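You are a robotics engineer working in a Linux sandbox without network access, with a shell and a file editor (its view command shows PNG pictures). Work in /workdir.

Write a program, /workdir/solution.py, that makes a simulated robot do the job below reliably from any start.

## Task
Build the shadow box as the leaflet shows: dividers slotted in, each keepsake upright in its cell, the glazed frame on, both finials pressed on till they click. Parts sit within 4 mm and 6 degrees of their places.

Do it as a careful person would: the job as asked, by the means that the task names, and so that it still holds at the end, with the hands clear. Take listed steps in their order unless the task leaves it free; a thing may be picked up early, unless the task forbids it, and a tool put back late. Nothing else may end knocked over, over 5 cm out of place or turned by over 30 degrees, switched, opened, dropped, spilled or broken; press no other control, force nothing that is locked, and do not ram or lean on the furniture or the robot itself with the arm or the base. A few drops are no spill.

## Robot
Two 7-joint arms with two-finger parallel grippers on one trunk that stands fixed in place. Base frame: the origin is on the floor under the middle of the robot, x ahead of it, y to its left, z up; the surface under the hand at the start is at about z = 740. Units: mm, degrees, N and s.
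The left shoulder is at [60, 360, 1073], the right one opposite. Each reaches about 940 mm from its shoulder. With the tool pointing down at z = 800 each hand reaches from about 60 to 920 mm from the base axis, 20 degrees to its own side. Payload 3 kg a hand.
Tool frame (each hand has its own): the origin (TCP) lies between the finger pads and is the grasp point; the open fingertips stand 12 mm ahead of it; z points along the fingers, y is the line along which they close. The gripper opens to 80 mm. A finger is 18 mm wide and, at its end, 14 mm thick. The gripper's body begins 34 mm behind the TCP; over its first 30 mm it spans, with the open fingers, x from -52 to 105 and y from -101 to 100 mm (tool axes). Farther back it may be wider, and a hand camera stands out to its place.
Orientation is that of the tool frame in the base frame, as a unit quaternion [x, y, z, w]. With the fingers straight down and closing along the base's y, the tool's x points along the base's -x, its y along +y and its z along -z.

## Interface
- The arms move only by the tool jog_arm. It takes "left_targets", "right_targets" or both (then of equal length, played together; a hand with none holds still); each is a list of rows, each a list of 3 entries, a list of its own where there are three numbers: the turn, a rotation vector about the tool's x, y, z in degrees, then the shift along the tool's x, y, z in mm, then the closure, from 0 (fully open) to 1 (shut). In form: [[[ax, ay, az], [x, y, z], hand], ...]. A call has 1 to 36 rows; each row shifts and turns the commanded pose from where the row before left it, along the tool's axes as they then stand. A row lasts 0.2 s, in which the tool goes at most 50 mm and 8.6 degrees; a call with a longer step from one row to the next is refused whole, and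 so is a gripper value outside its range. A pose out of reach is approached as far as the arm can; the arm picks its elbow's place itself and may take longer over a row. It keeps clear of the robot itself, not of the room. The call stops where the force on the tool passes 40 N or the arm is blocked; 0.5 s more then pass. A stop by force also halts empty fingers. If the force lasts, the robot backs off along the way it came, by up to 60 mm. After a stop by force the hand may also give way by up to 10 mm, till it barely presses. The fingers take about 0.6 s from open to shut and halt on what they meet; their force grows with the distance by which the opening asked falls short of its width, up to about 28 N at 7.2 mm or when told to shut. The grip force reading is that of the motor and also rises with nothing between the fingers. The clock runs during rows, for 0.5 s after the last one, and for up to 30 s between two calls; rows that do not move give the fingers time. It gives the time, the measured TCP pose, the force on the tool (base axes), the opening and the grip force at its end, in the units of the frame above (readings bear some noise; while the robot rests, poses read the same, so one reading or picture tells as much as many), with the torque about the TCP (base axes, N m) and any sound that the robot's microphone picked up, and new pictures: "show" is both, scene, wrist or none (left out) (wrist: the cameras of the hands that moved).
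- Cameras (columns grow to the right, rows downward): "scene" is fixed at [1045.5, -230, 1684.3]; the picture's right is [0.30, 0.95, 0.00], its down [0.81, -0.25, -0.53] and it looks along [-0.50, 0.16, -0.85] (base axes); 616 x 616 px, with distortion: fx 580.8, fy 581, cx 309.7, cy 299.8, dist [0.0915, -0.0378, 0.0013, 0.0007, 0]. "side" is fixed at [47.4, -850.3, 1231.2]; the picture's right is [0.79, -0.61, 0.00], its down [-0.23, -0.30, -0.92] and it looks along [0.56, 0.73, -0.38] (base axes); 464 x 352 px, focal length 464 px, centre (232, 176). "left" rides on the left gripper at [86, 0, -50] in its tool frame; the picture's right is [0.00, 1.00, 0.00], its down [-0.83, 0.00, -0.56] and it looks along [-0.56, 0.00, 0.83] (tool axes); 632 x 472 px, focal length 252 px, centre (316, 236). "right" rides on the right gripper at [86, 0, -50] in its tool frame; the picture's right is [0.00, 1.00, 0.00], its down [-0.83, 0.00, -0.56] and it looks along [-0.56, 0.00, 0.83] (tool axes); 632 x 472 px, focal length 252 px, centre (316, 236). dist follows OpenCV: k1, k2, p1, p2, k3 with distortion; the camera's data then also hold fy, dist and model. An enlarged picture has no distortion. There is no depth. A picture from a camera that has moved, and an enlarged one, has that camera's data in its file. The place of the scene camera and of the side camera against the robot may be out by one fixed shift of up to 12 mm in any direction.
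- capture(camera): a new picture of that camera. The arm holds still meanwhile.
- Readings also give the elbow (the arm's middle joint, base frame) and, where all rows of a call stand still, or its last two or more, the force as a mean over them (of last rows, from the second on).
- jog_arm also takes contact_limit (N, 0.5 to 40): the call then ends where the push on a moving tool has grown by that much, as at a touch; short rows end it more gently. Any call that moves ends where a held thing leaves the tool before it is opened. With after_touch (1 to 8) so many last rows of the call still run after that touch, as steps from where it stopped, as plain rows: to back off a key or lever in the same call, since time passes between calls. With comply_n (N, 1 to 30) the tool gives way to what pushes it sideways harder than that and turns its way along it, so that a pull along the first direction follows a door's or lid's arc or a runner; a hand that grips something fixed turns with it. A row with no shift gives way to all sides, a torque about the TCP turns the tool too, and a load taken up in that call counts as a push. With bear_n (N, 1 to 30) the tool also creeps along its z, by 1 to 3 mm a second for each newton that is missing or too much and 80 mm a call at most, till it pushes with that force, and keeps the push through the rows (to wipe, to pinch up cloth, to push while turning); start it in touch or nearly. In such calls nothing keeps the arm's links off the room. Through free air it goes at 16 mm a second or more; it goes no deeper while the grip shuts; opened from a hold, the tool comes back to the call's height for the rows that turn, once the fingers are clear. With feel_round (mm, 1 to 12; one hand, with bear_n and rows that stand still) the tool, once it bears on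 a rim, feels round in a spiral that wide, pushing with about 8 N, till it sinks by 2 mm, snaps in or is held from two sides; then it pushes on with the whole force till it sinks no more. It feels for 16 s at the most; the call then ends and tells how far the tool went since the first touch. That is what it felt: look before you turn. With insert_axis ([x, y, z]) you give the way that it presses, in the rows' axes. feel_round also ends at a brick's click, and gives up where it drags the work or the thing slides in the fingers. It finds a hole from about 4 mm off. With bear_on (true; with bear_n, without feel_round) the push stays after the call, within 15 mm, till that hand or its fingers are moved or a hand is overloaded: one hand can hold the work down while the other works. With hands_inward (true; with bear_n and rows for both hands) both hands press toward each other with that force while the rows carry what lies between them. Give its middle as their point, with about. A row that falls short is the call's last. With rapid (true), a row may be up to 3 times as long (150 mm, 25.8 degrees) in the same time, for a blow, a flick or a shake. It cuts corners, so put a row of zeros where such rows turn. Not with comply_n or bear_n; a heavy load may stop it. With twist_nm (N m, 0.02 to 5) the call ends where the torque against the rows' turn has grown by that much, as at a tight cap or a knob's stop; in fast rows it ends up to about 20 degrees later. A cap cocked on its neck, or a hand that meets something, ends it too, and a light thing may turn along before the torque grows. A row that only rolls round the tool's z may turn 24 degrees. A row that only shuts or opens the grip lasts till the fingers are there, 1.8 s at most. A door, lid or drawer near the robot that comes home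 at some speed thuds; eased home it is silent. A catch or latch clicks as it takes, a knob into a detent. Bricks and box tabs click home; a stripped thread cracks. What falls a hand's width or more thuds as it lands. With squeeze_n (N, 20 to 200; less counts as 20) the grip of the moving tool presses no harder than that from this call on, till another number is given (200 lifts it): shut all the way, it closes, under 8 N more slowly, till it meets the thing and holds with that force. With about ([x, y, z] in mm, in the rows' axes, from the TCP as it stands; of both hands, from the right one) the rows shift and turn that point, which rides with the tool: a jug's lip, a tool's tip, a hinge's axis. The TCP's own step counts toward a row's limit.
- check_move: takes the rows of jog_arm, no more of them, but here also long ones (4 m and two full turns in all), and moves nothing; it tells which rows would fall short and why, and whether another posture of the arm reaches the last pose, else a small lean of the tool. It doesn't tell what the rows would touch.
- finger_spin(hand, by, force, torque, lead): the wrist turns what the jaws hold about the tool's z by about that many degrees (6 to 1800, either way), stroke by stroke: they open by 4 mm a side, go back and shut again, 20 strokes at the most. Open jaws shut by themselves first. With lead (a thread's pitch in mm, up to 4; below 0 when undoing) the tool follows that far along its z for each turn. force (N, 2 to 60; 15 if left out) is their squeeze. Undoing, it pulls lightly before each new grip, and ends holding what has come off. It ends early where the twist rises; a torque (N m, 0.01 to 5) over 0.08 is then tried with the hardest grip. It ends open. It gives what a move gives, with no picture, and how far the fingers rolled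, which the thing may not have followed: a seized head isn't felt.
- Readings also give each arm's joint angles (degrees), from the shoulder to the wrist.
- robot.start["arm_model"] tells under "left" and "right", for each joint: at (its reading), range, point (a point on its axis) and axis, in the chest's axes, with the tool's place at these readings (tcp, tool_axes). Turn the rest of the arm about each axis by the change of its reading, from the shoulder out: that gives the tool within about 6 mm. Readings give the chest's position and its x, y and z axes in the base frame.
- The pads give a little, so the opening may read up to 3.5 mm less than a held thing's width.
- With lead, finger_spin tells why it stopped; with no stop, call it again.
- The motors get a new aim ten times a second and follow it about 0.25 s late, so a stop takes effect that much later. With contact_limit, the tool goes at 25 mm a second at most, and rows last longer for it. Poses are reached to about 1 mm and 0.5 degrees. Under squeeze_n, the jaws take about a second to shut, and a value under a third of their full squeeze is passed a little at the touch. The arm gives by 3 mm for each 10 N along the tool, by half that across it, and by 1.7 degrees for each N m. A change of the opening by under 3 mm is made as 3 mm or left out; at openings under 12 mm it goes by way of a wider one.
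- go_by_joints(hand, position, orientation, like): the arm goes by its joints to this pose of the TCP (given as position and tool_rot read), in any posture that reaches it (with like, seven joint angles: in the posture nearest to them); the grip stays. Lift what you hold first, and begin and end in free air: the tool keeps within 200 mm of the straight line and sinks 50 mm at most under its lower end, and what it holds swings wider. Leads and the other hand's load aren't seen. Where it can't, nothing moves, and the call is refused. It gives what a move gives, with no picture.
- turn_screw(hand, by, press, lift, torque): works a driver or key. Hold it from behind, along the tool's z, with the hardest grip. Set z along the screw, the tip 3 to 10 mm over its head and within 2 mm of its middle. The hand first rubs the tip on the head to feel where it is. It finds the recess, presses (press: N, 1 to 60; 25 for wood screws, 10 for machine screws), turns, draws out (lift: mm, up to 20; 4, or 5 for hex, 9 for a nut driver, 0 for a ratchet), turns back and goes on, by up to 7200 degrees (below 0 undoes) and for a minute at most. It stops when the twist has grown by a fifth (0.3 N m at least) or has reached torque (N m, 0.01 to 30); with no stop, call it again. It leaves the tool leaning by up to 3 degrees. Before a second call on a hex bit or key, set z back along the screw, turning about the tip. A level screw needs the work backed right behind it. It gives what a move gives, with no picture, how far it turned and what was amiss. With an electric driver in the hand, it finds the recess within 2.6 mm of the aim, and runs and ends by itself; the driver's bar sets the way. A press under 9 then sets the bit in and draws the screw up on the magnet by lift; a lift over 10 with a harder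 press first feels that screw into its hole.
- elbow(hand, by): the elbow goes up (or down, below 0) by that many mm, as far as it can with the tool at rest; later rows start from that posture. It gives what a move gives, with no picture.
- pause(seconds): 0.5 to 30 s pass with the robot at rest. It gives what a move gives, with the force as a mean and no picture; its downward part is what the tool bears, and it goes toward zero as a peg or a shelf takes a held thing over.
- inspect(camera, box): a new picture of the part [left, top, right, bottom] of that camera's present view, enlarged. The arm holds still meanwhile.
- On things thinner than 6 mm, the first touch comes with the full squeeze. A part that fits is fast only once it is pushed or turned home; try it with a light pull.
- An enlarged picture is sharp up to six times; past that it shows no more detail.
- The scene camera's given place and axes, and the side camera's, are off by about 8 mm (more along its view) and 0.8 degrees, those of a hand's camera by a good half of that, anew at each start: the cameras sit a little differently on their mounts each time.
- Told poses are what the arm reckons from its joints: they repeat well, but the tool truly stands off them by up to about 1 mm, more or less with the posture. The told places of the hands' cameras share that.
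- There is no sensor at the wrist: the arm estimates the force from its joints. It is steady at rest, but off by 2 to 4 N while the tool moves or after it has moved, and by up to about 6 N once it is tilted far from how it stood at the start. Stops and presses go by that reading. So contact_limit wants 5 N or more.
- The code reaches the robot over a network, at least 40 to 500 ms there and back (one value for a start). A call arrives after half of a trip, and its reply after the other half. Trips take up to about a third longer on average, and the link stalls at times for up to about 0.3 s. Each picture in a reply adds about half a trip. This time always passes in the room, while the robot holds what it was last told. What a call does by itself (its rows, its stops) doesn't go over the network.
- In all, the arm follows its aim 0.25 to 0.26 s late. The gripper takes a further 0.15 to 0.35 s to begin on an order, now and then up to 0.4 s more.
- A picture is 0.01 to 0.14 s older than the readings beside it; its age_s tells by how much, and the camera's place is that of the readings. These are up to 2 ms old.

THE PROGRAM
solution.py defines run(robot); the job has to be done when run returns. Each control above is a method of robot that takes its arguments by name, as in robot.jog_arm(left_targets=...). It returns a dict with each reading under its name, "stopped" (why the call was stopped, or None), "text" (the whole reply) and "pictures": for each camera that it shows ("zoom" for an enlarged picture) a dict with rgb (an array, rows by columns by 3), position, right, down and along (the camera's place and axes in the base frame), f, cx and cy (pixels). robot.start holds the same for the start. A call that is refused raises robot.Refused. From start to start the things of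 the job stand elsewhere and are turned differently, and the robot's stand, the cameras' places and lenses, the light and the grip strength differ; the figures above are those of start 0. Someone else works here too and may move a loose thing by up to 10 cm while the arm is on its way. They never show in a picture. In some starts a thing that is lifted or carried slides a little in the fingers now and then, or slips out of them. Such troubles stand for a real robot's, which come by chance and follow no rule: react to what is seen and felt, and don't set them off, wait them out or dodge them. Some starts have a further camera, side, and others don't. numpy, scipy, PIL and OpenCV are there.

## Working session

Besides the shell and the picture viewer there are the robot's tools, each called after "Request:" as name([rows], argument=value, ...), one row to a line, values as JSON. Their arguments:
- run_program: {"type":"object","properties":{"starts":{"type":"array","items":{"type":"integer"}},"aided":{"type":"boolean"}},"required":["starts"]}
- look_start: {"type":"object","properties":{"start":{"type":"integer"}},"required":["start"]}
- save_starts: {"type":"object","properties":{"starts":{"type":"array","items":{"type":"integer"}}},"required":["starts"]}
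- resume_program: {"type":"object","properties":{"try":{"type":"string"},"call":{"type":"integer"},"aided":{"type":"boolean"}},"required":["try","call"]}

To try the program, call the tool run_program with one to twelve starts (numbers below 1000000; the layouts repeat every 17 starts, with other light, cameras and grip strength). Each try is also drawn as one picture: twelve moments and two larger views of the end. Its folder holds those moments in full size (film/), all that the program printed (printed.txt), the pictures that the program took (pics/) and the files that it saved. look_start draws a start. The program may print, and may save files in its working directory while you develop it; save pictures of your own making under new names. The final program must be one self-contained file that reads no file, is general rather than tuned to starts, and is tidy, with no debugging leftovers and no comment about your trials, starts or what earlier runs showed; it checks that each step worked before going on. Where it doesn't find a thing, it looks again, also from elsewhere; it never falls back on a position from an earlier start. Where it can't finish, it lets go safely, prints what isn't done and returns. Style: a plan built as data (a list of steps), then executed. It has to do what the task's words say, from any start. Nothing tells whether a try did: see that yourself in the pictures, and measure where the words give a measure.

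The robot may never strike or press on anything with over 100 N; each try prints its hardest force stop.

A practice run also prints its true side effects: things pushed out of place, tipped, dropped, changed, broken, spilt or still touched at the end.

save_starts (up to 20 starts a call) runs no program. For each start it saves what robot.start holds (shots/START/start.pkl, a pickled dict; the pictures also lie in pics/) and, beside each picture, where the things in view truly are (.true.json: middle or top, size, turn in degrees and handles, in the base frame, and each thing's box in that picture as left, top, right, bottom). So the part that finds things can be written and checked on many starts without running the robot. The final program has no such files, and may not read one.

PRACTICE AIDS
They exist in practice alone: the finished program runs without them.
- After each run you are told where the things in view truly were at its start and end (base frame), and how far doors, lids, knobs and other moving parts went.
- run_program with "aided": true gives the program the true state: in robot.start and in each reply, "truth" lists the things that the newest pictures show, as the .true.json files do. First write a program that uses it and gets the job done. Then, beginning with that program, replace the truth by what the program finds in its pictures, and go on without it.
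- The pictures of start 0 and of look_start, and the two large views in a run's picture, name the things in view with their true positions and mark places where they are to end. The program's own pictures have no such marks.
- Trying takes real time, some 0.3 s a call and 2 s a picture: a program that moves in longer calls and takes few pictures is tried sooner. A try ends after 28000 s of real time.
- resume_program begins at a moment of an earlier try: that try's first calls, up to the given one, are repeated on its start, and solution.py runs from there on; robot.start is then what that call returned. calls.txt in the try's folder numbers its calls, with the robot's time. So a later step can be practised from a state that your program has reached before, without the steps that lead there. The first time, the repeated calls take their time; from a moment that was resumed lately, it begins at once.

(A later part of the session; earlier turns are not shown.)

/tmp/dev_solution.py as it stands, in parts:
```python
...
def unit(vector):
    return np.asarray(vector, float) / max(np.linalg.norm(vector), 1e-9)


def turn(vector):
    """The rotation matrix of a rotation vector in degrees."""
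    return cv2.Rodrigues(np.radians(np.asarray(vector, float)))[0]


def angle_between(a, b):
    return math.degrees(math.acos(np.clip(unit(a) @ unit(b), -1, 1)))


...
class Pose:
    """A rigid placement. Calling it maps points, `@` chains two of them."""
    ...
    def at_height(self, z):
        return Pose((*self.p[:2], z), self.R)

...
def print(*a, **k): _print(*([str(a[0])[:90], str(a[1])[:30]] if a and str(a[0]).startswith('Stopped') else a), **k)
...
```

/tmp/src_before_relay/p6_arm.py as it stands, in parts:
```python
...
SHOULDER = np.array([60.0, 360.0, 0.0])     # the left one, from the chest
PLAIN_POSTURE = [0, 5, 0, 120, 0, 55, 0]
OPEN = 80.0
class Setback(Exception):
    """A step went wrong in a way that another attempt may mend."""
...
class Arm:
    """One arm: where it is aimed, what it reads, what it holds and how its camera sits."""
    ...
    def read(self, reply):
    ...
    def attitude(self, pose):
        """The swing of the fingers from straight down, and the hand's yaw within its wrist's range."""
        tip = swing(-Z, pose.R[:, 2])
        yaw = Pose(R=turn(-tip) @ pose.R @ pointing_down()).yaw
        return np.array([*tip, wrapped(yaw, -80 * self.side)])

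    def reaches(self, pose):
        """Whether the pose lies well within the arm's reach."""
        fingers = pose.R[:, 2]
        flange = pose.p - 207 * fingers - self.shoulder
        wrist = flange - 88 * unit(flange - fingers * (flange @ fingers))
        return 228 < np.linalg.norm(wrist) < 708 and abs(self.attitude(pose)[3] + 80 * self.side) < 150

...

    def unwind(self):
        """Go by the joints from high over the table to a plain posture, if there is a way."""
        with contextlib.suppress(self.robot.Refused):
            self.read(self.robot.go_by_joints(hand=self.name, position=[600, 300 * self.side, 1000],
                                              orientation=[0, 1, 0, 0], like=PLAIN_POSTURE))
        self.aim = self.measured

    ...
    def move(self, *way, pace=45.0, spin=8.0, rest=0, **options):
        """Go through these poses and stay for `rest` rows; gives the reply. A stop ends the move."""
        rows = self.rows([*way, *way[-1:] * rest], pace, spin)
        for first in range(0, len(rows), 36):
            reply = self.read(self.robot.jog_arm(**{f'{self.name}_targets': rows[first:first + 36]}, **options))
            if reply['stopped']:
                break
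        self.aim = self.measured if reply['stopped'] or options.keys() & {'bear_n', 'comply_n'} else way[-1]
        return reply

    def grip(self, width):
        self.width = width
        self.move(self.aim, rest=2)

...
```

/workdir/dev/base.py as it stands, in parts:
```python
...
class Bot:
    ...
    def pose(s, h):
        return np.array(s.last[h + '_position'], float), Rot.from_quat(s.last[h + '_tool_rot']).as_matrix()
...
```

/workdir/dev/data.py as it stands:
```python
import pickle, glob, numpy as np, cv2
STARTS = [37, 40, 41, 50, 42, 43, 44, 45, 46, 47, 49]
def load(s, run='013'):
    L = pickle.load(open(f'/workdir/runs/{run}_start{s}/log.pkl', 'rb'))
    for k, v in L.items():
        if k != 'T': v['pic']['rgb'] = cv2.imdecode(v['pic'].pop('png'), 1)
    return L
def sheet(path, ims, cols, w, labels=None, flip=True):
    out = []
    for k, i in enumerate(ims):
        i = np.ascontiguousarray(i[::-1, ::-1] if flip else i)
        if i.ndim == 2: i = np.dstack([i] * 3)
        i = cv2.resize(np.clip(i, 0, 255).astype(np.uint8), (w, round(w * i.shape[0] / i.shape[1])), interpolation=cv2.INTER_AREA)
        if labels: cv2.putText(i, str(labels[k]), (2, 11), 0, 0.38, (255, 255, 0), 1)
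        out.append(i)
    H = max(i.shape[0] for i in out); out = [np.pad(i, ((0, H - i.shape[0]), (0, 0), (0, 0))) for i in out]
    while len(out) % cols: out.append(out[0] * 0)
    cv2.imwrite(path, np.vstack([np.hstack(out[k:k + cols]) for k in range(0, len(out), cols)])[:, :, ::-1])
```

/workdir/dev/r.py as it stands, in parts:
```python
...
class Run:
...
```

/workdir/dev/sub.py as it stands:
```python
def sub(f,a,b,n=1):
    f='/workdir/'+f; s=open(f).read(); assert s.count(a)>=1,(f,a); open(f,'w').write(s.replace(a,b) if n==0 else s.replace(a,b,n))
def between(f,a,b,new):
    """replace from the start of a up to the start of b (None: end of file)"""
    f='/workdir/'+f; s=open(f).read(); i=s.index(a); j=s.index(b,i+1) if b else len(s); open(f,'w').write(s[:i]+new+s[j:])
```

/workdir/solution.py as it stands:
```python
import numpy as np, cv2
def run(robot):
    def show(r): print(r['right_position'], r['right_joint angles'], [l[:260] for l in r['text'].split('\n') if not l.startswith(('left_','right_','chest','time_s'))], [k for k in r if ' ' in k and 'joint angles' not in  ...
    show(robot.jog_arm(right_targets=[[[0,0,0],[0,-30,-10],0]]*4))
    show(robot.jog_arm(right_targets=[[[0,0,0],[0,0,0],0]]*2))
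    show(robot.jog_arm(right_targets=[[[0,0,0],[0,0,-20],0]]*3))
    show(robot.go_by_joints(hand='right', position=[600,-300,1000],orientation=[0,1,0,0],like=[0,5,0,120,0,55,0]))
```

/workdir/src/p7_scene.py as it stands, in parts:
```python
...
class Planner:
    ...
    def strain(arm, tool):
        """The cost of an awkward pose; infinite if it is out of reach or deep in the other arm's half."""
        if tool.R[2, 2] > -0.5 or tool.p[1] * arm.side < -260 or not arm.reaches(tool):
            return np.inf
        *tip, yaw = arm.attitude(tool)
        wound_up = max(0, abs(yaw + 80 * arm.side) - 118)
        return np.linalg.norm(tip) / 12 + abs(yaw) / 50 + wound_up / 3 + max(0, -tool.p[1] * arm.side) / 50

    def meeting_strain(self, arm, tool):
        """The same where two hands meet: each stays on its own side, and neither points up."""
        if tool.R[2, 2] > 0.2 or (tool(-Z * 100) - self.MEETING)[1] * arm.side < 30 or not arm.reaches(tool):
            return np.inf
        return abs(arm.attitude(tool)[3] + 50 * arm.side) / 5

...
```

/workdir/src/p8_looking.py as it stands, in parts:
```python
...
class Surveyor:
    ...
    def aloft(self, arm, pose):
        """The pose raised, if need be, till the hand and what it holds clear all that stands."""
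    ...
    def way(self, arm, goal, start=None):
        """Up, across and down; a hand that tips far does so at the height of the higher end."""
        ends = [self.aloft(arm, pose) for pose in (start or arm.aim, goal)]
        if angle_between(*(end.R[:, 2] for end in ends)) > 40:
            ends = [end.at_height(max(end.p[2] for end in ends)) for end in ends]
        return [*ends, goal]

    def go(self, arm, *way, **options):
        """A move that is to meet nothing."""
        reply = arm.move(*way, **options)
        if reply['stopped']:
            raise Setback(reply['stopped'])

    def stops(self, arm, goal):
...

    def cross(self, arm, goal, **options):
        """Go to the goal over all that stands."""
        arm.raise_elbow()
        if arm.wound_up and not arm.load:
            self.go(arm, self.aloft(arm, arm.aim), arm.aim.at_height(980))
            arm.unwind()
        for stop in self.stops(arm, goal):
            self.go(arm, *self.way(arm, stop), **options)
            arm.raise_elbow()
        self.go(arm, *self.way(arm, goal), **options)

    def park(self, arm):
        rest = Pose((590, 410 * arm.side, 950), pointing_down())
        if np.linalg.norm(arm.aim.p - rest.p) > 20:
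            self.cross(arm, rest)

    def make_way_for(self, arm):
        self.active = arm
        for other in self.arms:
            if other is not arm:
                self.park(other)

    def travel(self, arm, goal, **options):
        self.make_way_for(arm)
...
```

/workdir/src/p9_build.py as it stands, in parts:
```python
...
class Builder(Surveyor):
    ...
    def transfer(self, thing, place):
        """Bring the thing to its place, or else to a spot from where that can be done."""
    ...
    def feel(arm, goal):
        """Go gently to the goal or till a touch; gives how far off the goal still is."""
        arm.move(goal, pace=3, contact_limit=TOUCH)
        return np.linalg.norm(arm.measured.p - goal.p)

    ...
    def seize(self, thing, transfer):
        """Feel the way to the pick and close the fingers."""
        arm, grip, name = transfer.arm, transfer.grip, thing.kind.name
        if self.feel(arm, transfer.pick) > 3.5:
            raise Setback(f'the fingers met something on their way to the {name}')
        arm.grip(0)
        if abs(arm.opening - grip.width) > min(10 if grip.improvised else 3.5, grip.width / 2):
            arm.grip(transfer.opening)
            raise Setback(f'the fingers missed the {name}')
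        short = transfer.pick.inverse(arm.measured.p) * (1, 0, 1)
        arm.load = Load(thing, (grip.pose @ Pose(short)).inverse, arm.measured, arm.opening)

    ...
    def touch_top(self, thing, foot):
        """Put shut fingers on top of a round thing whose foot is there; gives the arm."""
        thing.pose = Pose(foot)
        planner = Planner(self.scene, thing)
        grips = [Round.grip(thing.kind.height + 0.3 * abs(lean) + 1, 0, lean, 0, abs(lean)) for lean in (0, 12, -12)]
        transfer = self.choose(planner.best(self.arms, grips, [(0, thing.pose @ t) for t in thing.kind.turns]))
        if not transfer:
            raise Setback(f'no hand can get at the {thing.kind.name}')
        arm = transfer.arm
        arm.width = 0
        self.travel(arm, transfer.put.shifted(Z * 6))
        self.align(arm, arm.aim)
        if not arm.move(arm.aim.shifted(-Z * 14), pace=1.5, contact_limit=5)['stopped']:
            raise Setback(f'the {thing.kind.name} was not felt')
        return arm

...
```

```bash
cd /workdir && cat dev/sub.py && cat /tmp/s9.py && cat dev/t3.py && cat dev/r.py && ls -d runs/* 2>/dev/null | tail -5; ls
```

```text
def sub(f,a,b,n=1):
    f='/workdir/'+f; s=open(f).read(); assert s.count(a)>=1,(f,a); open(f,'w').write(s.replace(a,b) if n==0 else s.replace(a,b,n))
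def between(f,a,b,new):
    """replace from the start of a up to the start of b (None: end of file)"""
    f='/workdir/'+f; s=open(f).read(); i=s.index(a); j=s.index(b,i+1) if b else len(s); open(f,'w').write(s[:i]+new+s[j:])
exec(open('dev/r.py').read())
R=Run('043_start182'); f=[f for f in R.fits if f['views']==[227,229]][0]
S=Surveyor.__new__(Surveyor); S.scene=sc=R.scene(f); th=[p for p in sc.parts if p.kind is BOTTLE][0]
vs=[R.view(n) for n in (227,229)]; print([v.camera.p for v in vs], sc.mat.p, sc.mat.yaw, th.pose.p)
ps=S.patches(th,vs,12); pose=fit_round(ps,th.pose,12); print(pose.p,pose.tilt,pose.yaw,evidence(ps,pose))
ims=[draw(p,pose) for p in ps]
t=sc.astride(BOTTLE,pose); print(t and (t.p,t.tilt))
g=sc.astride(BOTTLE,Pose((507,425,740))); print(g.p,g.tilt,evidence(ps,g)); g=climb(ps,g,(1,1,0,0,0)); print(g.p,g.tilt,evidence(ps,g))
ims+=[draw(p,g) for p in ps]
ps=S.patches(th,vs,12); print('fresh',evidence(ps,pose),evidence(ps,g))
th.pose=pose; p3=S.patches(th,[R.view(243)],7); ims+=[draw(p3[0],pose),draw(p3[0],g)]
sheet('view/a.png',ims,6,300,['']*6)
"""replay Surveyor.fit_round on logged close looks"""
exec(open('dev/r.py').read())
if sys.argv[1]=='rests':
    for s in PLAN[4:15]:
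        if isinstance(s.kind,Round): print(s.kind.name,np.round(s.kind.rests))
    sys.exit()
for name in sys.argv[2:]:
    R=Run(name); seen=set()
    for f in R.fits:
        if 'known' not in f: continue
        kind=KINDS[f['kind']]; n=f['views'][-1]; e,t=R.truth(n,kind,Pose(*f['start']))
        if t is None or np.linalg.norm(e[:2])>14 or t['centre'][2]>775 and t['tilt']<5: continue
        if sys.argv[1]=='fallen' and t['tilt']<28 or sys.argv[1]=='finial' and kind is not FINIAL or sys.argv[1]=='up' and (t['tilt']>28 or kind is FINIAL): continue
        key=(kind.name,tuple(np.round(np.array(t['centre'])/4)),t['tilt'])
        if key in seen: continue
        seen.add(key)
        S=Surveyor.__new__(Surveyor); S.scene=R.scene(f); th=min([p for p in S.scene.parts if p.kind is kind and p.pose],key=lambda p:np.linalg.norm(p.pose.p-f['start'][0])); th.astray=True
        if kind is FINIAL: S.scene.frame.place=PLAN[13].place
        t0=time.time(); pose=S.fit_round(th,[R.view(k) for k in f['views']]); err=pose and R.truth(n,kind,pose)[0]
        bad=pose is None or abs(pose.tilt-t['tilt'])>18 or np.linalg.norm(err[:2])>2.5
        print(name[-3:],n,kind.name[:6],'tt',t['tilt'],'free',round(Pose(*f['end']).tilt),'->',pose and round(pose.tilt),err,f'{time.time()-t0:.0f}s','BAD' if bad else 'ok',flush=True)
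"""replay helpers: views of a logged run"""
import sys, time, glob, pickle; sys.path.insert(0,'dev')
from data import sheet
exec(''.join(open(n).read() for n in sorted(glob.glob('src/p*.py'))))
np.set_printoptions(suppress=True,precision=1,linewidth=200)
class A:
    def load_hulls(s): return s._load
KINDS={k.name:k for k in (MAT,RACK,CASE,FRAME,LONG_DIVIDER,SHORT_DIVIDER,*[s.kind for s in PLAN])}
_KEY = {'ink bottle': 'bottle', 'watch face': 'watch', 'cotton reel': 'reel', 'china knob': 'knob', 'glazed frame': 'frame', 'long divider': 'teal', 'short divider': 'yellow'}
class Run:
    def __init__(s,name):
        s.name=name; s.L=pickle.load(open(glob.glob(f'runs/{name}*/log.pkl')[0] if '_' not in name else f'runs/{name}/log.pkl','rb')); s.end=s.L['end']; s.rec={v['n']:v for v in s.L['views']}; s.fits=s.L['fits']
        s.arms={}
        for h,(p,R,wb) in s.end['arms'].items(): a=s.arms[h]=A(); a.mount=Pose(p,R); a.white_balance=wb; a.name=h
    def view(s,n):
        v=s.rec[n]; a=s.arms[v['hand']]; a.measured=Pose(*v['tool']); a.opening=v['opening']; a._load=v['load']
        p=dict(v['pic']); p['rgb']=cv2.imdecode(p['png'],1); return View(p,a)
    def scene(s,fit=None):
        sc=Scene(); sc.mat=Pose(*s.end['mat'])
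        if fit and 'known' in fit:
            pool=[sc.case,sc.rack,*sc.parts]
            for n,p,R in fit['known']:
                t=[t for t in pool if t.kind.name==n and t.pose is None][0]; t.pose=Pose(p,R)
        return sc
    def truth(s,n,kind,pose):
        ts=[t for t in s.rec[n]['truth'] or [] if _KEY.get(kind.name,kind.name) in t['name']]
        m=pose(kind.middle if kind is not CASE else (0,9.5,26.5))
        if not ts: return None,None
        t=min(ts,key=lambda t:np.linalg.norm(m-t['centre'])); return m-t['centre'],t
def draw(p,pose):
    v=p.view; px=np.dstack(np.meshgrid(*[np.arange(p.size)]*2))/p.zoom+p.origin
    im=np.nan_to_num(v.sample(v.rgb,px)); lab=p.labels(pose).astype(np.float32)
    e=(lab!=np.roll(lab,1,0))|(lab!=np.roll(lab,1,1)); im[e]=(255,255,0); im[~p.seen]*=.5
    return im
def builder(R,step):
    """an offline Builder with the scene as it was at the start of this step"""
    n,st=R.L['states'][step]; S=Builder.__new__(Builder); S.scene=sc=Scene(); sc.mat=Pose(*st['mat']); S.arms=[]
    for t,(p,q) in zip((sc.case,sc.rack,*sc.parts),st['things']): t.pose,t.place=p and Pose(*p),q and Pose(*q)
    for h,s in (('left',1),('right',-1)):
        a=Arm.__new__(Arm); a.name,a.side,a.shoulder,a.load,a.width=h,s,np.array([60,360*s,1073.]),None,80; S.arms.append(a)
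    goal=(sc.case.pose@PLAN[step].place).p
    th=min([p for p in sc.parts if p.kind is PLAN[step].kind and not p.place],key=lambda p:np.linalg.norm(p.middle-goal) if p.pose else 1e9)
    v=A(); v.arm=S.arms[1]; th.views=[v]
    return S,th
runs/043_start191
runs/043_start192
runs/044_start182
runs/045_start182
runs/046_start183
dev
pics
runs
shots
solution.py
src
start0
truth_all.txt
view
```

```bash
cd /workdir && cat dev/lg.sh; dev/lg.sh 043_start183 700 740 220 | head -70; sed -n 715,736p runs/043_start183/calls.txt | cut -c1-260
```

```text
#!/bin/bash
# lg.sh run from to [width]
awk -F'[][]' -v a=$2 -v b=$3 '$2>=a && $2<=b' /workdir/runs/$1/log.txt | sed "s/{'contact_limit': 7}/CL/; s/true tilt/tt/; s/stopped in row [0-9]* ([a-z]* hand)//; s/TOUCH.*\"/TOUCH/" | tr -s ' ' | cut -c1-${4:-190}
[703] edges glazed frame [701, 703] shift [-0.2 0.1 0. ] -0.05 tilt 0.0 q 0.90 
[703] edges glazed frame [701, 703] shift [-0.2 0.1 0. ] -0.05 tilt 0.0 q 0.90 
[703] transfer right cost 19.6 open 29 drop 0 grip [-4.8 0. 16.8] pick [ 472.1 -186.4 757.1] [ 0. -32. 0. 0.] put [ 680. -105.6 811.3] [ -0.4 -32. 0. -0.8]
[708] align [-0.3 -0.1 -0. ] [-0.05, -0.16, 0.0, 0.24] aim [0. 0. 0.]
[709] shift_of finial [-1.4 -0.2]
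[710] jog right CL [471.5, -186.8, 756.8] F [0.4, 2.2, 1.9] w 29.4 []
[712] picked w 13.2 short [-0.5 0. -0.1]
[713] elbow {'hand': 'right', 'by': 250} [3.0, -47.9, 1152.0] [140.9, -116.9, 1274.9] ['right hand out of reach, approached as far as the arm can: row 1']
[715] edges glazed frame [715] shift [-0.1 -0.3 0.3] 0.05 tilt 0.0 q 0.89 
[717] align [-0.2 0.1 0.1] [0.13, -0.05, 0.0, 0.09] aim [0. 0. 0.]
[718] jog right CL [679.4, -105.0, 812.6] F [2.0, 1.9, 2.9] w 13.2 [": TOUCH]
[721] check right hand would fall short: row 2, 3 (row 2: joint 6 at its end (1 is at the shoulder); short by 189.0 mm and 37.0 degrees; another posture of the arm reaches 
[722] check right hand would fall short: row 2, 3, 4 (row 2: joint 5, 6 at its end (1 is at the shoulder); short by 82.0 mm and 24.0 degrees; another posture of the arm rea
[723] check right hand would fall short: row 2, 3, 4 (row 2: joint 6 at its end (1 is at the shoulder); short by 75.0 mm and 26.0 degrees; another posture of the arm reache
[724] jog right {} [658.8, -169.0, 867.1] F [2.9, 0.6, 0.3] w 17.4 ['right hand out of reach, approached as far as the arm can: row 3 (row 3: joint 5, 6 at its end (1 is at the shoulder); short by 9.0 mm and 2.0 degrees)
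[730] edges glazed frame [728, 730] shift [0.6 0.2 0. ] -0.28 tilt 0.0 q 0.74 
[730] edges glazed frame [728, 730] shift [0.6 0.2 0. ] -0.28 tilt 0.0 q 0.74 
[730] examined glazed frame [686.5 -2.4 782. ] yaw -91.1 tilt 0.0 
[731] check left hand would fall short: row 4 (row 4: the arm would meet the other arm; short by 34.0 mm and 4.0 degrees; no clear posture reaches the last pose from here; 
[732] check left hand would fall short: row 4 (row 4: the arm would meet the other arm; short by 34.0 mm and 4.0 degrees; no clear posture reaches the last pose from here; 
[735] check right hand would fall short: row 2, 3, 4 (row 2: joint 5, 6 at its end (1 is at the shoulder); short by 293.0 mm and 0.0 degrees; another posture of the arm rea
[736] check right hand would fall short: row 2, 3, 4 (row 2: joint 5, 6 at its end (1 is at the shoulder); short by 293.0 mm and 0.0 degrees; another posture of the arm rea
[737] check right hand would fall short: row 2, 3 (row 2: joint 5, 6 at its end (1 is at the shoulder); short by 254.0 mm and 13.0 degrees; another posture of the arm reach
[738] check left hand would fall short: row 3 (row 3: the arm would meet the other arm; short by 21.0 mm and 1.0 degrees; another posture of the arm reaches the last pose)
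[739] check right hand would fall short: row 2 (row 2: joint 5, 6 at its end (1 is at the shoulder); short by 51.0 mm and 12.0 degrees; another posture of the arm reaches t
[740] check left hand would fall short: row 3 (row 3: the arm would meet the other arm; short by 220.0 mm and 6.0 degrees; no clear posture reaches the last pose from here)
715 1378.0 s capture
716 1379.4 s jog_arm
717 1381.1 s jog_arm
718 1383.1 s jog_arm
719 1384.6 s jog_arm
720 1386.7 s jog_arm
721 1387.2 s check_move
722 1387.6 s check_move
723 1388.0 s check_move
724 1389.9 s jog_arm
725 1391.8 s jog_arm
726 1392.2 s check_move
727 1396.0 s jog_arm
728 1396.4 s inspect
729 1400.1 s jog_arm
730 1400.4 s inspect
731 1401.3 s check_move
732 1401.7 s check_move
733 1405.0 s jog_arm
734 1407.0 s jog_arm
735 1407.5 s check_move
736 1408.0 s check_move
```

```bash
cd /workdir && cat dev/log.py dev/mk.py
```

```text
# ================================================================ DEV ONLY
import pickle, time, traceback, functools
np.set_printoptions(suppress=True, precision=1, linewidth=200)
_J = []; _F = None; _T = {}; _N = [0, 0.0]; _V = []; _SUM = []
def _log(*a): print(f'[{_N[0]}]', *a, file=_F, flush=True)
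def _P(p): return 'None' if p is None else f'{p.p} yaw {p.yaw:.1f} tilt {p.tilt:.1f}'
class _Robot:
    def __init__(s, r): s._r = r; s.start = r.start; s.Refused = r.Refused; s._note(r.start)
    def _note(s, r):
        if r.get('truth'):
            _T['now'] = r['truth']
    def __getattr__(s, n):
        def f(**k):
            try: r = getattr(s._r, n)(**k)
            except s.Refused as e: _log('      REFUSED', n, str(e)[:300]); _SUM.append('REFUSED'); _N[0] += 1; raise
            _N[0] += 1; s._note(r)
            extra = [l.replace('the force on the tool changed by as much as was asked; the commanded pose now lies on the ', 'TOUCH ')[:300] for l in r['text'].split('\n') if not l.startswith(('left_', 'right_', 'chest', 'time_s', 'stops so')) and 'joints allow' not in l and l.strip()]
            if n == 'go_by_joints': _log('      UNWIND', _J[-1][2 + (k['hand'] == 'right')][3], r[k['hand'] + '_joint angles'], r[k['hand'] + '_position'], extra); _SUM.append('U')
            if n in ('jog_arm', 'elbow', 'go_by_joints'): _J.append((_N[0], n, *[(r[h + '_position'], r[h + '_tool_rot'], r[h + '_elbow'], r[h + '_joint angles']) for h in ('left', 'right')]))
            if n == 'elbow': _log('      elbow', k, _J[-2][2 + (k['hand'] == 'right')][2], r[k['hand'] + '_elbow'], extra)
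            if any('leant' in e for e in extra) and 'LEANT' not in _SUM: _SUM.append('LEANT')
            if n == 'jog_arm':
                h = 'left' if 'left_targets' in k else 'right'; o = {a: b for a, b in k.items() if 'targets' not in a}
                if extra or o: _log('      jog', h, o, r[h + '_position'], 'F', r[h + '_ft_force'], 'w', r[h + '_gripper_width'], extra)
            elif n == 'check_move' and any('short' in x for x in r): _log('      check', r['text'][:160].replace('\n', ' '))
            return r
        return f
_KEY = {'ink bottle': 'bottle', 'watch face': 'watch', 'cotton reel': 'reel', 'china knob': 'knob', 'glazed frame': 'frame', 'long divider': 'teal', 'short divider': 'yellow'}
def _truth(kind, pose):
    ts = [t for t in _T.get('now', []) if _KEY.get(kind.name, kind.name) in t['name']]
    if not ts or pose is None: return ''
    m = pose(kind.middle if kind is not CASE else (0, 9.5, 26.5)); t = min(ts, key=lambda t: np.linalg.norm(m - t['centre']))
    return f"ERR {m - t['centre']} true tilt {t['tilt']} yaw {t['yaw']}"
def _wrap(owner, name, after=None, before=None):
    old = owner[name] if isinstance(owner, dict) else getattr(owner, name)
    def new(*a, **k):
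        if before: before(*a, **k)
        r = old(*a, **k)
        if after: after(r, *a, **k)
        return r
    if isinstance(owner, dict): owner[name] = new
    else: setattr(owner, name, new)
def _vinit(r, v, picture, arm):
    p = dict(picture); p['png'] = cv2.imencode('.png', p.pop('rgb'))[1]; v.n = _N[0]
    v.rec = dict(pic=p, n=_N[0], hand=arm.name, tool=(v.tool.p, v.tool.R), opening=v.opening, load=v.load, truth=_T.get('now')); _V.append(v.rec)
_wrap(View, '__init__', _vinit)
_wrap(Setback, '__init__', lambda r, s, *a: (_log('  SETBACK', *a), _SUM.append(f'{_N[0]}:' + str(a[0]).replace('the ', '')[:40])))
_wrap(globals(), 'calibrate', lambda r, arm, *a: _log('  calibrate', arm.name, _P(r[0]), f'q {r[1]:.2f}', r[2].p))
_FITS = []
def _fe(r, kind, pose, views, reach, *a):
    _log('    edges', kind.name, [v.n for v in views], 'shift', r[0].p - pose.p, f'{r[0].yaw - pose.yaw:.2f} tilt {r[0].tilt:.1f} q {r[1]:.2f}', _truth(kind, r[0]))
    _FITS.append(dict(kind=kind.name, start=(pose.p, pose.R), end=(r[0].p, r[0].R), views=[v.n for v in views], reach=reach))
_wrap(globals(), 'fit_edges', _fe)
def _fr(r, patches, pose, reach):
    kind = patches[0].kind
    _log('    round', kind.name, [p.view.n for p in patches], 'shift', r(kind.middle) - pose(kind.middle), f'tilt {r.tilt:.0f} like', np.array([p.likeness(r) for p in patches]), _truth(kind, r))
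    _FITS.append(dict(kind=kind.name, start=(pose.p, pose.R), end=(r.p, r.R), views=[p.view.n for p in patches], reach=reach, known=[(t.kind.name, t.pose.p, t.pose.R) for t in _T['b'].scene.known()]))
_wrap(globals(), 'fit_round', _fr)
def _fd(r, patches, pose):
    kind = patches[0].kind
    _log('    divider', kind.name, [p.view.n for p in patches], 'shift', r(kind.middle) - pose(kind.middle), _P(r), 'like', np.array([p.likeness(r) for p in patches]), _truth(kind, r))
_wrap(globals(), 'fit_fallen', _fd)
_wrap(Builder, 'take_over', lambda r, s, t, tr: _log('  handed', [(a.name, a.elbow, a.joints) for a in s.arms]), lambda s, t, tr: _SUM.append(f'{_N[0]}:relay'))
_wrap(Surveyor, '__init__', lambda r, s, *a: _T.__setitem__('b', s))
_wrap(Surveyor, 'assign', lambda r, s, t, *a: _log('  assign', t.kind.name, r, _P(t.pose)))
_wrap(Builder, 'slide', before=lambda s, t, g: (_log('  SLIDE', t.kind.name, g - t.pose.p), _SUM.append(f'{_N[0]}:slide')))
_wrap(Builder, 'set_aside', before=lambda s, t, *a: (_log('  ASIDE', t.kind.name), _SUM.append(f'{_N[0]}:aside {t.kind.name}')))
_wrap(Surveyor, 'examine', lambda r, s, t, *a, **k: _log('  examined', t.kind.name, _P(t.pose), _truth(t.kind, t.pose)))
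_wrap(Builder, 'misplacement', lambda r, s, t, p: _log('  misplacement', np.array(r)))
def _state(s):
    return dict(arms={a.name: (a.mount.p, a.mount.R, a.white_balance) for a in s.arms}, mat=s.scene.mat and (s.scene.mat.p, s.scene.mat.R),
                things=[[q and (q.p, q.R) for q in (t.pose, t.place)] for t in (s.scene.case, s.scene.rack, *s.scene.parts)])
_STATES = {}
def _step(s, step):
    i = PLAN.index(step) if step in PLAN else 13; _log('STEP', i, step)
    if i in _STATES: _SUM.append(f'{_N[0]}:redo {step.kind.name[:6]}')
    _STATES.setdefault(i, (_N[0], _state(s)))
_wrap(Surveyor, 'shift_of', lambda r, s, t, v: _log('    shift_of', t.kind.name, r[:2] if r[2] < 9 else 'UNSEEN'))
_wrap(Surveyor, 'settle', lambda r, s, k, ps, p: _log('    settle', len(ps), _P(r), 'up ratio', round(evidence(ps, r) / (1e-9 + evidence(ps, p)), 3)))
_wrap(Builder, 'carry_out', before=_step)
_wrap(Builder, 'pick_up', lambda r, s, t, tr: _log('  picked', f'w {tr.arm.opening}', 'short', tr.arm.load.pose.inverse.p - tr.grip.pose.p),
      lambda s, t, tr: _log('  transfer', tr.arm.name, f'cost {tr.cost:.1f} open {tr.opening} drop {tr.drop}', 'grip', tr.grip.pose.p, 'pick', tr.pick.p, tr.arm.attitude(tr.pick), 'put', tr.put.p, tr.arm.attitude(tr.put)))
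_wrap(Builder, 'align', lambda r, s, arm, g: _log('    align', arm.measured.p - g.p, (arm.attitude(arm.measured) - arm.attitude(g)).round(2).tolist(), 'aim', arm.aim.p - g.p))
def _final(rb):
    b = _T['b']; T = rb.capture(camera='scene')['truth']; c = [t for t in T if 'case' in t['name']]
    if not c or not b.scene.case.pose: return _SUM.insert(0, 'NO CASE SEEN')
    c = c[0]; C = Pose.level(*c['centre'][:2], 748, wrapped(c['yaw'], b.scene.case.pose.yaw, 180)) @ Pose((0, -9.5, 0)); out = []
    for st in PLAN:
        g = (C @ st.place)(st.kind.middle); ts = [t for t in T if _KEY.get(st.kind.name, st.kind.name) in t['name']]
        if not ts: out.append(st.kind.name[:6] + '?'); continue
        t = min(ts, key=lambda t: np.linalg.norm(g - t['centre'])); e = t['centre'] - g
        _log('FINAL', st.kind.name, e, t['tilt'])
        if 2.5 < np.linalg.norm(e) < 60 or (t['tilt'] > 3 and np.linalg.norm(e) < 60): out.append(f"{st.kind.name[:6]}{e}t{t['tilt']}")
    _SUM.insert(0, 'FINAL ' + ' '.join(out))
_run = run
_print = print
def print(*a, **k): _print(*([str(a[0])[:90], str(a[1])[:30]] if a and str(a[0]).startswith('Stopped') else a), **k)
RESUME = None
#RESUME#
def run(robot):
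    global _F, PLAN
    _F = open('log.txt', 'w'); t0 = time.time(); _T['now'] = None; _T.pop('now')
    if RESUME:
        _, first, LAST, n, st, HOME = min(pickle.loads(RESUME), key=lambda r: np.abs(r[0] - np.r_[robot.start['time_s'], robot.start['left_position'], robot.start['right_position']][:len(r[0])]).sum()); _N[0] = n
        def bearings(s):
            for a in s.arms: a.mount = Pose(*st['arms'][a.name][:2]); a.white_balance = st['arms'][a.name][2]
            s.scene.mat = Pose(*st['mat'])
            for t, (p, q) in zip((s.scene.case, s.scene.rack, *s.scene.parts), st['things']): t.pose, t.place = p and Pose(*p), q and Pose(*q)
            s.todo = PLAN[first:LAST + 1]; s.scene.frame.home = Pose(*HOME) if HOME else None
            if 'HOOK' in globals(): HOOK(s)
        Surveyor.get_bearings = bearings
    try:
        rb = _Robot(robot)
        if RESUME: rb.start = dict(robot.pause(seconds=0.5), pictures={h: robot.capture(camera=h)['pictures'][h] for h in ('left', 'right')})
        _run(rb)
        if 'now' in _T: _final(rb)
    except Exception: _log(traceback.format_exc()); print(traceback.format_exc()[-600:])
    finally:
        pickle.dump(dict(views=_V, joints=_J, fits=_FITS, states=_STATES, end=_state(_T['b'])), open('log.pkl', 'wb'))
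        print(f'{time.time() - t0:.0f}s cpu {time.process_time():.0f}s n {_N[0]}', '; '.join(_SUM)[:330])
"""mk.py [final] | [run:first:last[:call] ...]: assemble solution.py"""
import sys, glob, pickle, re
import numpy as np
s = ''.join(open(n).read() for n in sorted(glob.glob('/workdir/src/p*.py')))
if sys.argv[1:] != ['final']:
    d = open('/workdir/dev/log.py').read(); R = []
    for spec in sys.argv[1:]:
        run, first, last, *call = spec.split(':'); first, last = int(first), int(last)
        states = pickle.load(open(f'/workdir/runs/{run}/log.pkl', 'rb'))['states']; n, st = states[first]; n = int(call[0]) if call else n
        line = [l for l in open(f'/workdir/runs/{run}/calls.txt') if re.match(rf'\s*{n}\b', l)][0]; print(run, 'resume at call', n, '|', line.strip()[:70])
        R.append((np.array([float(re.findall(r'\d+\.\d+', line)[0])]), first, last, n, st, states.get(13, (0, st))[1]['things'][15][0]))
    if R: d = d.replace('#RESUME#', f'RESUME = {pickle.dumps(R)!r}')
    s += d
open('/workdir/solution.py', 'w').write(s); compile(s, 'solution.py', 'exec')
```

```bash
cd /workdir && python -c "
import pickle
L=pickle.load(open('runs/043_start183/log.pkl','rb'))
for j in L['joints']:
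    if 704<=j[0]<=745: print(j[0],j[1],j[2][0],j[3][0],j[3][3])
"
```

```text
704 jog_arm [591.3, 408.7, 951.0] [463.1, -186.6, 772.8] [114.6, 68.6, -60.0, 144.3, 131.1, 29.6, -50.2]
705 jog_arm [591.2, 408.7, 951.1] [462.4, -185.8, 772.7] [114.8, 68.5, -60.0, 144.3, 131.1, 29.5, -50.1]
706 jog_arm [591.2, 408.6, 951.0] [461.7, -186.6, 772.9] [114.9, 68.6, -59.9, 144.5, 131.9, 29.4, -50.1]
707 jog_arm [591.2, 408.7, 951.0] [462.9, -186.2, 773.0] [114.5, 68.2, -60.1, 144.4, 130.7, 29.9, -50.2]
708 jog_arm [591.2, 408.7, 951.1] [461.9, -186.5, 772.9] [114.8, 68.5, -60.0, 144.4, 131.1, 29.5, -50.2]
710 jog_arm [591.3, 408.6, 951.0] [471.5, -186.8, 756.8] [112.3, 71.2, -58.3, 141.8, 133.0, 30.3, -50.8]
711 jog_arm [591.2, 408.6, 951.0] [471.6, -186.8, 757.0] [112.3, 71.2, -58.3, 141.8, 133.0, 30.3, -50.8]
712 jog_arm [591.3, 408.6, 951.0] [471.7, -186.8, 777.0] [113.5, 68.4, -60.7, 143.6, 129.8, 29.7, -50.2]
713 elbow [591.4, 408.5, 951.0] [471.7, -186.4, 777.3] [84.8, 40.6, -45.7, 134.8, 157.0, 7.4, -104.6]
714 jog_arm [591.2, 408.9, 951.3] [678.9, -105.4, 826.8] [25.5, 49.5, 10.2, 84.4, 124.6, -28.8, -103.5]
716 jog_arm [591.1, 408.9, 951.3] [678.8, -105.4, 826.7] [25.5, 49.5, 10.2, 84.4, 124.6, -28.8, -103.5]
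717 jog_arm [591.1, 408.8, 951.3] [679.0, -105.3, 822.3] [25.8, 50.0, 9.8, 84.5, 124.3, -28.4, -102.8]
718 jog_arm [591.1, 408.8, 951.3] [679.4, -105.0, 812.6] [26.5, 51.0, 9.1, 84.2, 123.4, -27.7, -101.6]
719 jog_arm [591.1, 408.8, 951.3] [678.9, -105.8, 812.6] [26.5, 50.8, 8.9, 84.6, 123.4, -27.5, -101.4]
720 jog_arm [591.1, 408.7, 951.3] [678.6, -105.8, 847.1] [23.3, 47.8, 13.1, 84.7, 124.5, -31.0, -104.9]
724 jog_arm [591.2, 408.8, 951.2] [658.8, -169.0, 867.1] [22.4, 42.5, 0.2, 84.4, 163.3, -32.5, -144.3]
725 jog_arm [591.3, 408.3, 951.3] [622.1, -258.7, 884.7] [4.2, 30.7, 14.6, 103.7, 149.1, -26.9, -138.7]
727 jog_arm [720.7, 70.6, 952.7] [622.0, -258.5, 884.7] [4.1, 30.7, 14.6, 103.7, 149.1, -26.9, -138.7]
729 jog_arm [699.2, -65.8, 959.5] [621.9, -258.4, 884.6] [4.1, 30.7, 14.6, 103.7, 149.0, -26.9, -138.6]
733 jog_arm [611.2, 319.4, 952.8] [621.9, -258.5, 884.6] [4.1, 30.7, 14.7, 103.7, 149.0, -26.9, -138.6]
734 jog_arm [590.3, 409.6, 950.9] [621.9, -257.8, 884.5] [4.1, 30.7, 14.7, 103.7, 148.9, -26.9, -138.5]
743 jog_arm [742.2, -52.6, 953.2] [621.9, -258.4, 884.6] [4.0, 30.7, 14.8, 103.7, 148.8, -26.9, -138.5]
```

```bash
cd /workdir && grep -h 'jog.*out of reach' runs/0[34]*/log.txt | cut -c1-330 | head -20; grep -c 'jog.*out of reach' runs/0[34]*/log.txt | grep -v ':0'; python - <<'E'
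import pickle,glob,numpy as np
for f in sorted(glob.glob('/workdir/runs/04[0-3]*/log.pkl')):
    L=pickle.load(open(f,'rb')); J=np.array([[j[2][3],j[3][3]] for j in L.get('joints',[])])
    if len(J): print(f.split('/')[-2],'j3',np.abs(J[...,2]).max(0),'j5',np.abs(J[...,4]).max(0),'j6min',J[...,5].min(0), 'elbow calls',sum(j[1]=='elbow' for j in L['joints']))
E
```

```text
[823]       jog left {} [524.6, -69.0, 930.7] F [2.9, 0.4, 0.3] w 80.1 ['left hand out of reach, approached as far as the arm can: row 5 (row 5: joint 1 at its end (1 is at the shoulder); short by 4.0 mm and 0.0 degrees)']
[866]       jog left {} [524.3, -69.5, 931.0] F [1.7, 0.5, -0.4] w 80.1 ['left hand out of reach, approached as far as the arm can: row 5 (row 5: joint 1 at its end (1 is at the shoulder); short by 4.0 mm and 0.0 degrees)']
[614]       jog left {} [447.4, 19.9, 881.1] F [0.8, -0.7, 0.5] w 15.0 ["left hand out of reach, approached as far as the arm can: row 8 (row 8: the arm would meet the robot's body; short by 4.0 mm and 3.0 degrees)"]
[1151]       jog left {} [518.8, 260.3, 882.3] F [-1.9, -1.4, -0.4] w 13.6 ['left hand out of reach, approached as far as the arm can: row 10 (row 10: joint 5 at its end (1 is at the shoulder); short by 17.0 mm and 7.0 degrees)']
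[798]       jog left {} [406.0, 89.9, 862.5] F [-1.8, 1.3, 1.8] w 14.4 ['left hand out of reach, approached as far as the arm can: row 5 (row 5: joint 6 at its end (1 is at the shoulder); short by 4.0 mm and 2.0 degrees)']
[1131]       jog left {} [319.4, 132.0, 885.1] F [0.0, 0.9, 2.0] w 80.0 ['left hand out of reach, approached as far as the arm can: row 2 (row 2: joint 1 at its end (1 is at the shoulder); short by 22.0 mm and 0.0 degrees)']
[724]       jog right {} [445.5, -235.0, 874.6] F [2.0, -1.0, -2.8] w 31.5 ['right hand out of reach, approached as far as the arm can: row 9 (row 9: joint 5 at its end (1 is at the shoulder); short by 15.0 mm and 7.0 degrees)']
[1242]       jog right {} [350.3, -327.7, 813.7] F [0.2, -2.2, 0.4] w 29.2 ['right hand out of reach, approached as far as the arm can: row 5 (row 5: joint 4 at its end (1 is at the shoulder); short by 6.0 mm and 0.0 degrees)']
[724]       jog right {} [658.8, -169.0, 867.1] F [2.9, 0.6, 0.3] w 17.4 ['right hand out of reach, approached as far as the arm can: row 3 (row 3: joint 5, 6 at its end (1 is at the shoulder); short by 9.0 mm and 2.0 degrees)']
[950]       jog left {} [619.2, -110.8, 947.3] F [-2.1, 15.1, 3.9] w 78.3 ['left hand out of reach, approached as far as the arm can: row 13 (row 13: the arm would meet the other arm; short by 3.0 mm and 0.0 degrees)']
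runs/033_start150/log.txt:2
runs/042_start170/log.txt:1
runs/042_start171/log.txt:1
runs/042_start172/log.txt:1
runs/042_start175/log.txt:1
runs/042_start177/log.txt:1
runs/042_start180/log.txt:1
runs/043_start183/log.txt:2
040_start164 j3 [21.2 12.8] j5 [24.2  6. ] j6min [43.5 42.2] elbow calls 0
041_start154 j3 [44.6 39.9] j5 [ 89.3 151.7] j6min [13.6 17.9] elbow calls 3
042_start170 j3 [74.9 85.9] j5 [163.5 160.7] j6min [-12.1 -32.8] elbow calls 29
042_start171 j3 [161.5  72.2] j5 [163.5 147.7] j6min [-29.6 -31.2] elbow calls 81
042_start172 j3 [113.9  75.7] j5 [162.7 154.3] j6min [-32.8  -4.9] elbow calls 23
042_start173 j3 [79.1 46.1] j5 [163.8  91. ] j6min [-18.7 -15.9] elbow calls 28
042_start175 j3 [105.3 144.3] j5 [153.9 161.8] j6min [-0.8 -3.4] elbow calls 23
042_start177 j3 [ 79.  114.3] j5 [163.6 163.7] j6min [-13.3 -24.1] elbow calls 40
042_start178 j3 [119.2  81.2] j5 [163.7 153.5] j6min [-32.7  -6.5] elbow calls 27
042_start180 j3 [118.1 102.8] j5 [163.6  69.4] j6min [-8.5 -1.1] elbow calls 69
043_start181 j3 [35.3 42.3] j5 [30.8 57.7] j6min [0.9 4.2] elbow calls 4
043_start182 j3 [38.5 39.2] j5 [114.8  30.7] j6min [13.8 28. ] elbow calls 12
043_start183 j3 [45.3 60.7] j5 [ 46.1 163.3] j6min [-10.3 -32.5] elbow calls 25
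043_start184 j3 [48.4 42.2] j5 [45.1 30.5] j6min [-9.3  0.2] elbow calls 10
043_start185 j3 [27.1 30.5] j5 [31.9 23.7] j6min [38.3 32.2] elbow calls 0
043_start186 j3 [61.8 29.8] j5 [160.1  96.9] j6min [-23.1  10.5] elbow calls 5
043_start187 j3 [48.5 34.6] j5 [26.8 91. ] j6min [-11.6   0.8] elbow calls 3
043_start188 j3 [32.  53.7] j5 [ 47.5 115.5] j6min [0.7 0.5] elbow calls 2
043_start189 j3 [67.7 35.3] j5 [61.6 44.6] j6min [-27.2   3.8] elbow calls 3
043_start190 j3 [32.4 37. ] j5 [29.2 38.5] j6min [10.2  8.1] elbow calls 3
043_start191 j3 [35.7 73.2] j5 [56.3 62. ] j6min [ 1.9 -2.1] elbow calls 8
043_start192 j3 [ 50.3 146.1] j5 [53.7 54.3] j6min [-1.1 -4. ] elbow calls 9
```

```bash
cd /workdir && python - <<'E'
import sys; sys.path.insert(0,'dev')
from sub import *
f='src/p6_arm.py'
between(f,'    def reaches(self, pose):','    def unwind(self):','''    def wrist(self, pose):
        """The way from the shoulder to the wrist."""
        fingers = pose.R[:, 2]
        flange = pose.p - 207 * fingers - self.shoulder
        return flange - 88 * unit(flange - fingers * (flange @ fingers))

    def reaches(self, pose, margin=11):
        """Whether the pose lies within the arm's reach."""
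        turned = abs(self.attitude(pose)[3] + 80 * self.side)
        return 228 < np.linalg.norm(self.wrist(pose)) < STRETCHED - margin and turned < 150

    def bend(self, pose):
        """By how much the fingers point below the forearm's line while the elbow is up."""
        wrist = self.wrist(pose)
        span = np.linalg.norm(wrist)
        cosine = min(1, (FOREARM ** 2 + span ** 2 - UPPER_ARM ** 2) / (2 * FOREARM * span))
        below = turn(unit(np.cross(Z, wrist)) * (math.degrees(math.acos(cosine)) + 102)) @ wrist
        return 90 - angle_between(pose.R[:, 2], below)

    def raise_elbow(self):
        """Bring back an elbow that has swung sideways, unless that would flip the wrist over."""
        swung = abs(self.joints[2]) > 35 or (self.elbow - self.shoulder)[1] * self.side > 45
        if swung and self.bend(self.aim) > 10:
            self.read(self.robot.elbow(hand=self.name, by=250))

    @property
    def wound_up(self):
        """Whether the shoulder or the wrist has turned half round, so that plain moves go wrong."""
        return max(abs(self.joints[2]), abs(self.joints[4])) > 90

''')
sub(f,"PLAIN_POSTURE = ","UPPER_ARM, FOREARM, STRETCHED = 326.6, 392.7, 719.0\nPLAIN_POSTURE = ")
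between(f,'        """Go through these poses and stay for `rest` rows; gives','    def grip(self, width):','''        """Go through these poses and stay for `rest` rows; gives the reason if the move ended early."""
        rows = self.rows([*way, *way[-1:] * rest], pace, spin)
        for first in range(0, len(rows), 36):
            reply = self.read(self.robot.jog_arm(**{f'{self.name}_targets': rows[first:first + 36]}, **options))
            stop = reply['stopped'] or 'out of reach' in reply['text'] and f'the {self.name} hand fell short'
            if stop:
                break
        self.aim = self.measured if stop or 'bear_n' in options else way[-1]
        return stop

''')
f='src/p7_scene.py'
between(f,'        if tool.R[2, 2] > -0.5 or tool.p[1]','    def meeting_strain','''        if tool.R[2, 2] > -0.5 or tool.p[1] * arm.side < -260 or not arm.reaches(tool, 2):
            return np.inf
        *tip, yaw = arm.attitude(tool)
        excesses = ((abs(yaw + 80 * arm.side) - 118) / 3, -tool.p[1] * arm.side / 50, -arm.bend(tool) / 3,
                    np.linalg.norm(arm.wrist(tool)) - STRETCHED + 14)
        return np.linalg.norm(tip) / 12 + abs(yaw) / 50 + np.maximum(excesses, 0).sum()

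''')
f='src/p8_looking.py'
sub(f,'''        reply = arm.move(*way, **options)
        if reply['stopped']:
            raise Setback(reply['stopped'])
''','''        if stop := arm.move(*way, **options):
            raise Setback(stop)
''')
sub(f,'''        arm.raise_elbow()
        if arm.wound_up and not arm.load:
            self.go(arm, self.aloft(arm, arm.aim), arm.aim.at_height(980))
            arm.unwind()
''','''        self.unwind(arm)
        arm.raise_elbow()
''')
sub(f,'''    def cross(self, arm, goal, **options):''','''    def unwind(self, arm):
        """A wound-up arm goes back to a plain posture, high over the table and only with both hands empty."""
        if arm.wound_up and not any(one.load for one in self.arms):
            arm.move(self.aloft(arm, arm.aim), arm.aim.at_height(980))
            if arm.measured.p[2] > 920:
                arm.unwind()

    def cross(self, arm, goal, **options):''')
sub(f,'''                self.park(other)
''','''                self.park(other)
        self.unwind(arm)
''')
f='src/p9_build.py'
sub(f,"contact_limit=5)['stopped']:","contact_limit=5):")
sub(f,"        if self.feel(arm, transfer.pick) > 3.5:","        if all(self.feel(arm, transfer.pick) > 3.5 for _ in range(2)):")
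E
grep -n "comply_n\|\.move(" src/*.py | cut -c1-170; cat > /tmp/b1.py <<'E'
exec(open('dev/r.py').read())
R=Run('043_start189')
a=Arm.__new__(Arm); a.name,a.side,a.shoulder='left',1,np.array([60,360,1073.])
out=[]
for j in R.L['joints'][::15]:
    p,q,e,jj=j[2]; *ax,c=q; P=Pose(p,turn(unit(ax)*2*math.degrees(math.atan2(np.linalg.norm(ax),c))))
    out.append((round(a.bend(P)),jj[5],jj[4],jj[2]))
print(sorted(set(out)))
E
python /tmp/b1.py
```

```text
src/p6_arm.py:132:        self.move(self.aim, rest=2)
src/p8_looking.py:48:        if stop := arm.move(*way, **options):
src/p8_looking.py:66:            arm.move(self.aloft(arm, arm.aim), arm.aim.at_height(980))
src/p9_build.py:119:                    arm.move(arm.aim, rest=10, bear_n=force)
src/p9_build.py:218:        arm.move(goal, pace=3, contact_limit=TOUCH)
src/p9_build.py:223:        arm.move(arm.aim.shifted(Z * 35), pace=10, rest=2)
src/p9_build.py:250:            arm.move(transfer.approach)
src/p9_build.py:313:        arm.move(self.aloft(arm, put))
src/p9_build.py:328:        arm.move(pose.shifted(Z * 2.5), *strokes, pose.shifted(-Z * 2.5), pace=sway, contact_limit=12)
src/p9_build.py:340:                arm.move(*self.way(arm, arm.load.origin)[:2], pace=30)
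src/p9_build.py:346:            arm.move(self.aloft(arm, arm.aim))
src/p9_build.py:362:        if not arm.move(arm.aim.shifted(-Z * 14), pace=1.5, contact_limit=5):
src/p9_build.py:370:        arm.move(arm.aim, arm.aim, arm.aim.shifted(way + unit(way) * GIVE), pace=1, rest=2, bear_n=6)
[(-20, -26.2, -58.2, -67.6), (1, 0.7, -8.8, -0.5), (15, 15.0, -2.2, 1.8), (18, 18.7, 18.3, -14.6), (23, 24.7, -21.7, 17.4), (29, 30.0, -17.1, 15.8), (31, 30.9, 5.7, -5.2), (32, 33.4, 15.8, -17.7), (34, 36.2, -22.2, 19.0), (37, 37.1, 5.8, -5.6), (37, 37.3, 13.0, -13.4), (37, 44.9, -33.3, 11.6), (40, 40.1, -4.2, 4.3), (44, 43.8, 0.9, -3.4), (44, 43.8, 1.0, -7.7), (44, 43.8, 1.3, -6.1), (44, 44.0, 6.0, -30.9), (44, 44.0, 6.1, -30.8), (44, 44.1, 6.7, -33.5), (44, 44.1, 6.8, -33.8), (44, 44.1, 6.8, -33.7), (44, 44.1, 6.8, -33.5), (44, 44.1, 6.9, -34.0), (47, 52.7, -25.3, 9.0), (52, 52.3, -1.0, 4.5), (53, 56.5, 16.7, -2.0), (54, 53.6, -3.9, 4.6), (54, 54.0, -6.3, 7.0), (56, 61.0, -23.5, 13.1), (59, 62.7, -20.7, 21.7), (60, 59.9, -0.8, 6.7), (68, 68.7, 1.2, 9.5), (68, 71.0, 17.2, -19.1), (69, 70.0, 0.3, 12.1), (74, 81.7, -25.3, 16.0)]
```

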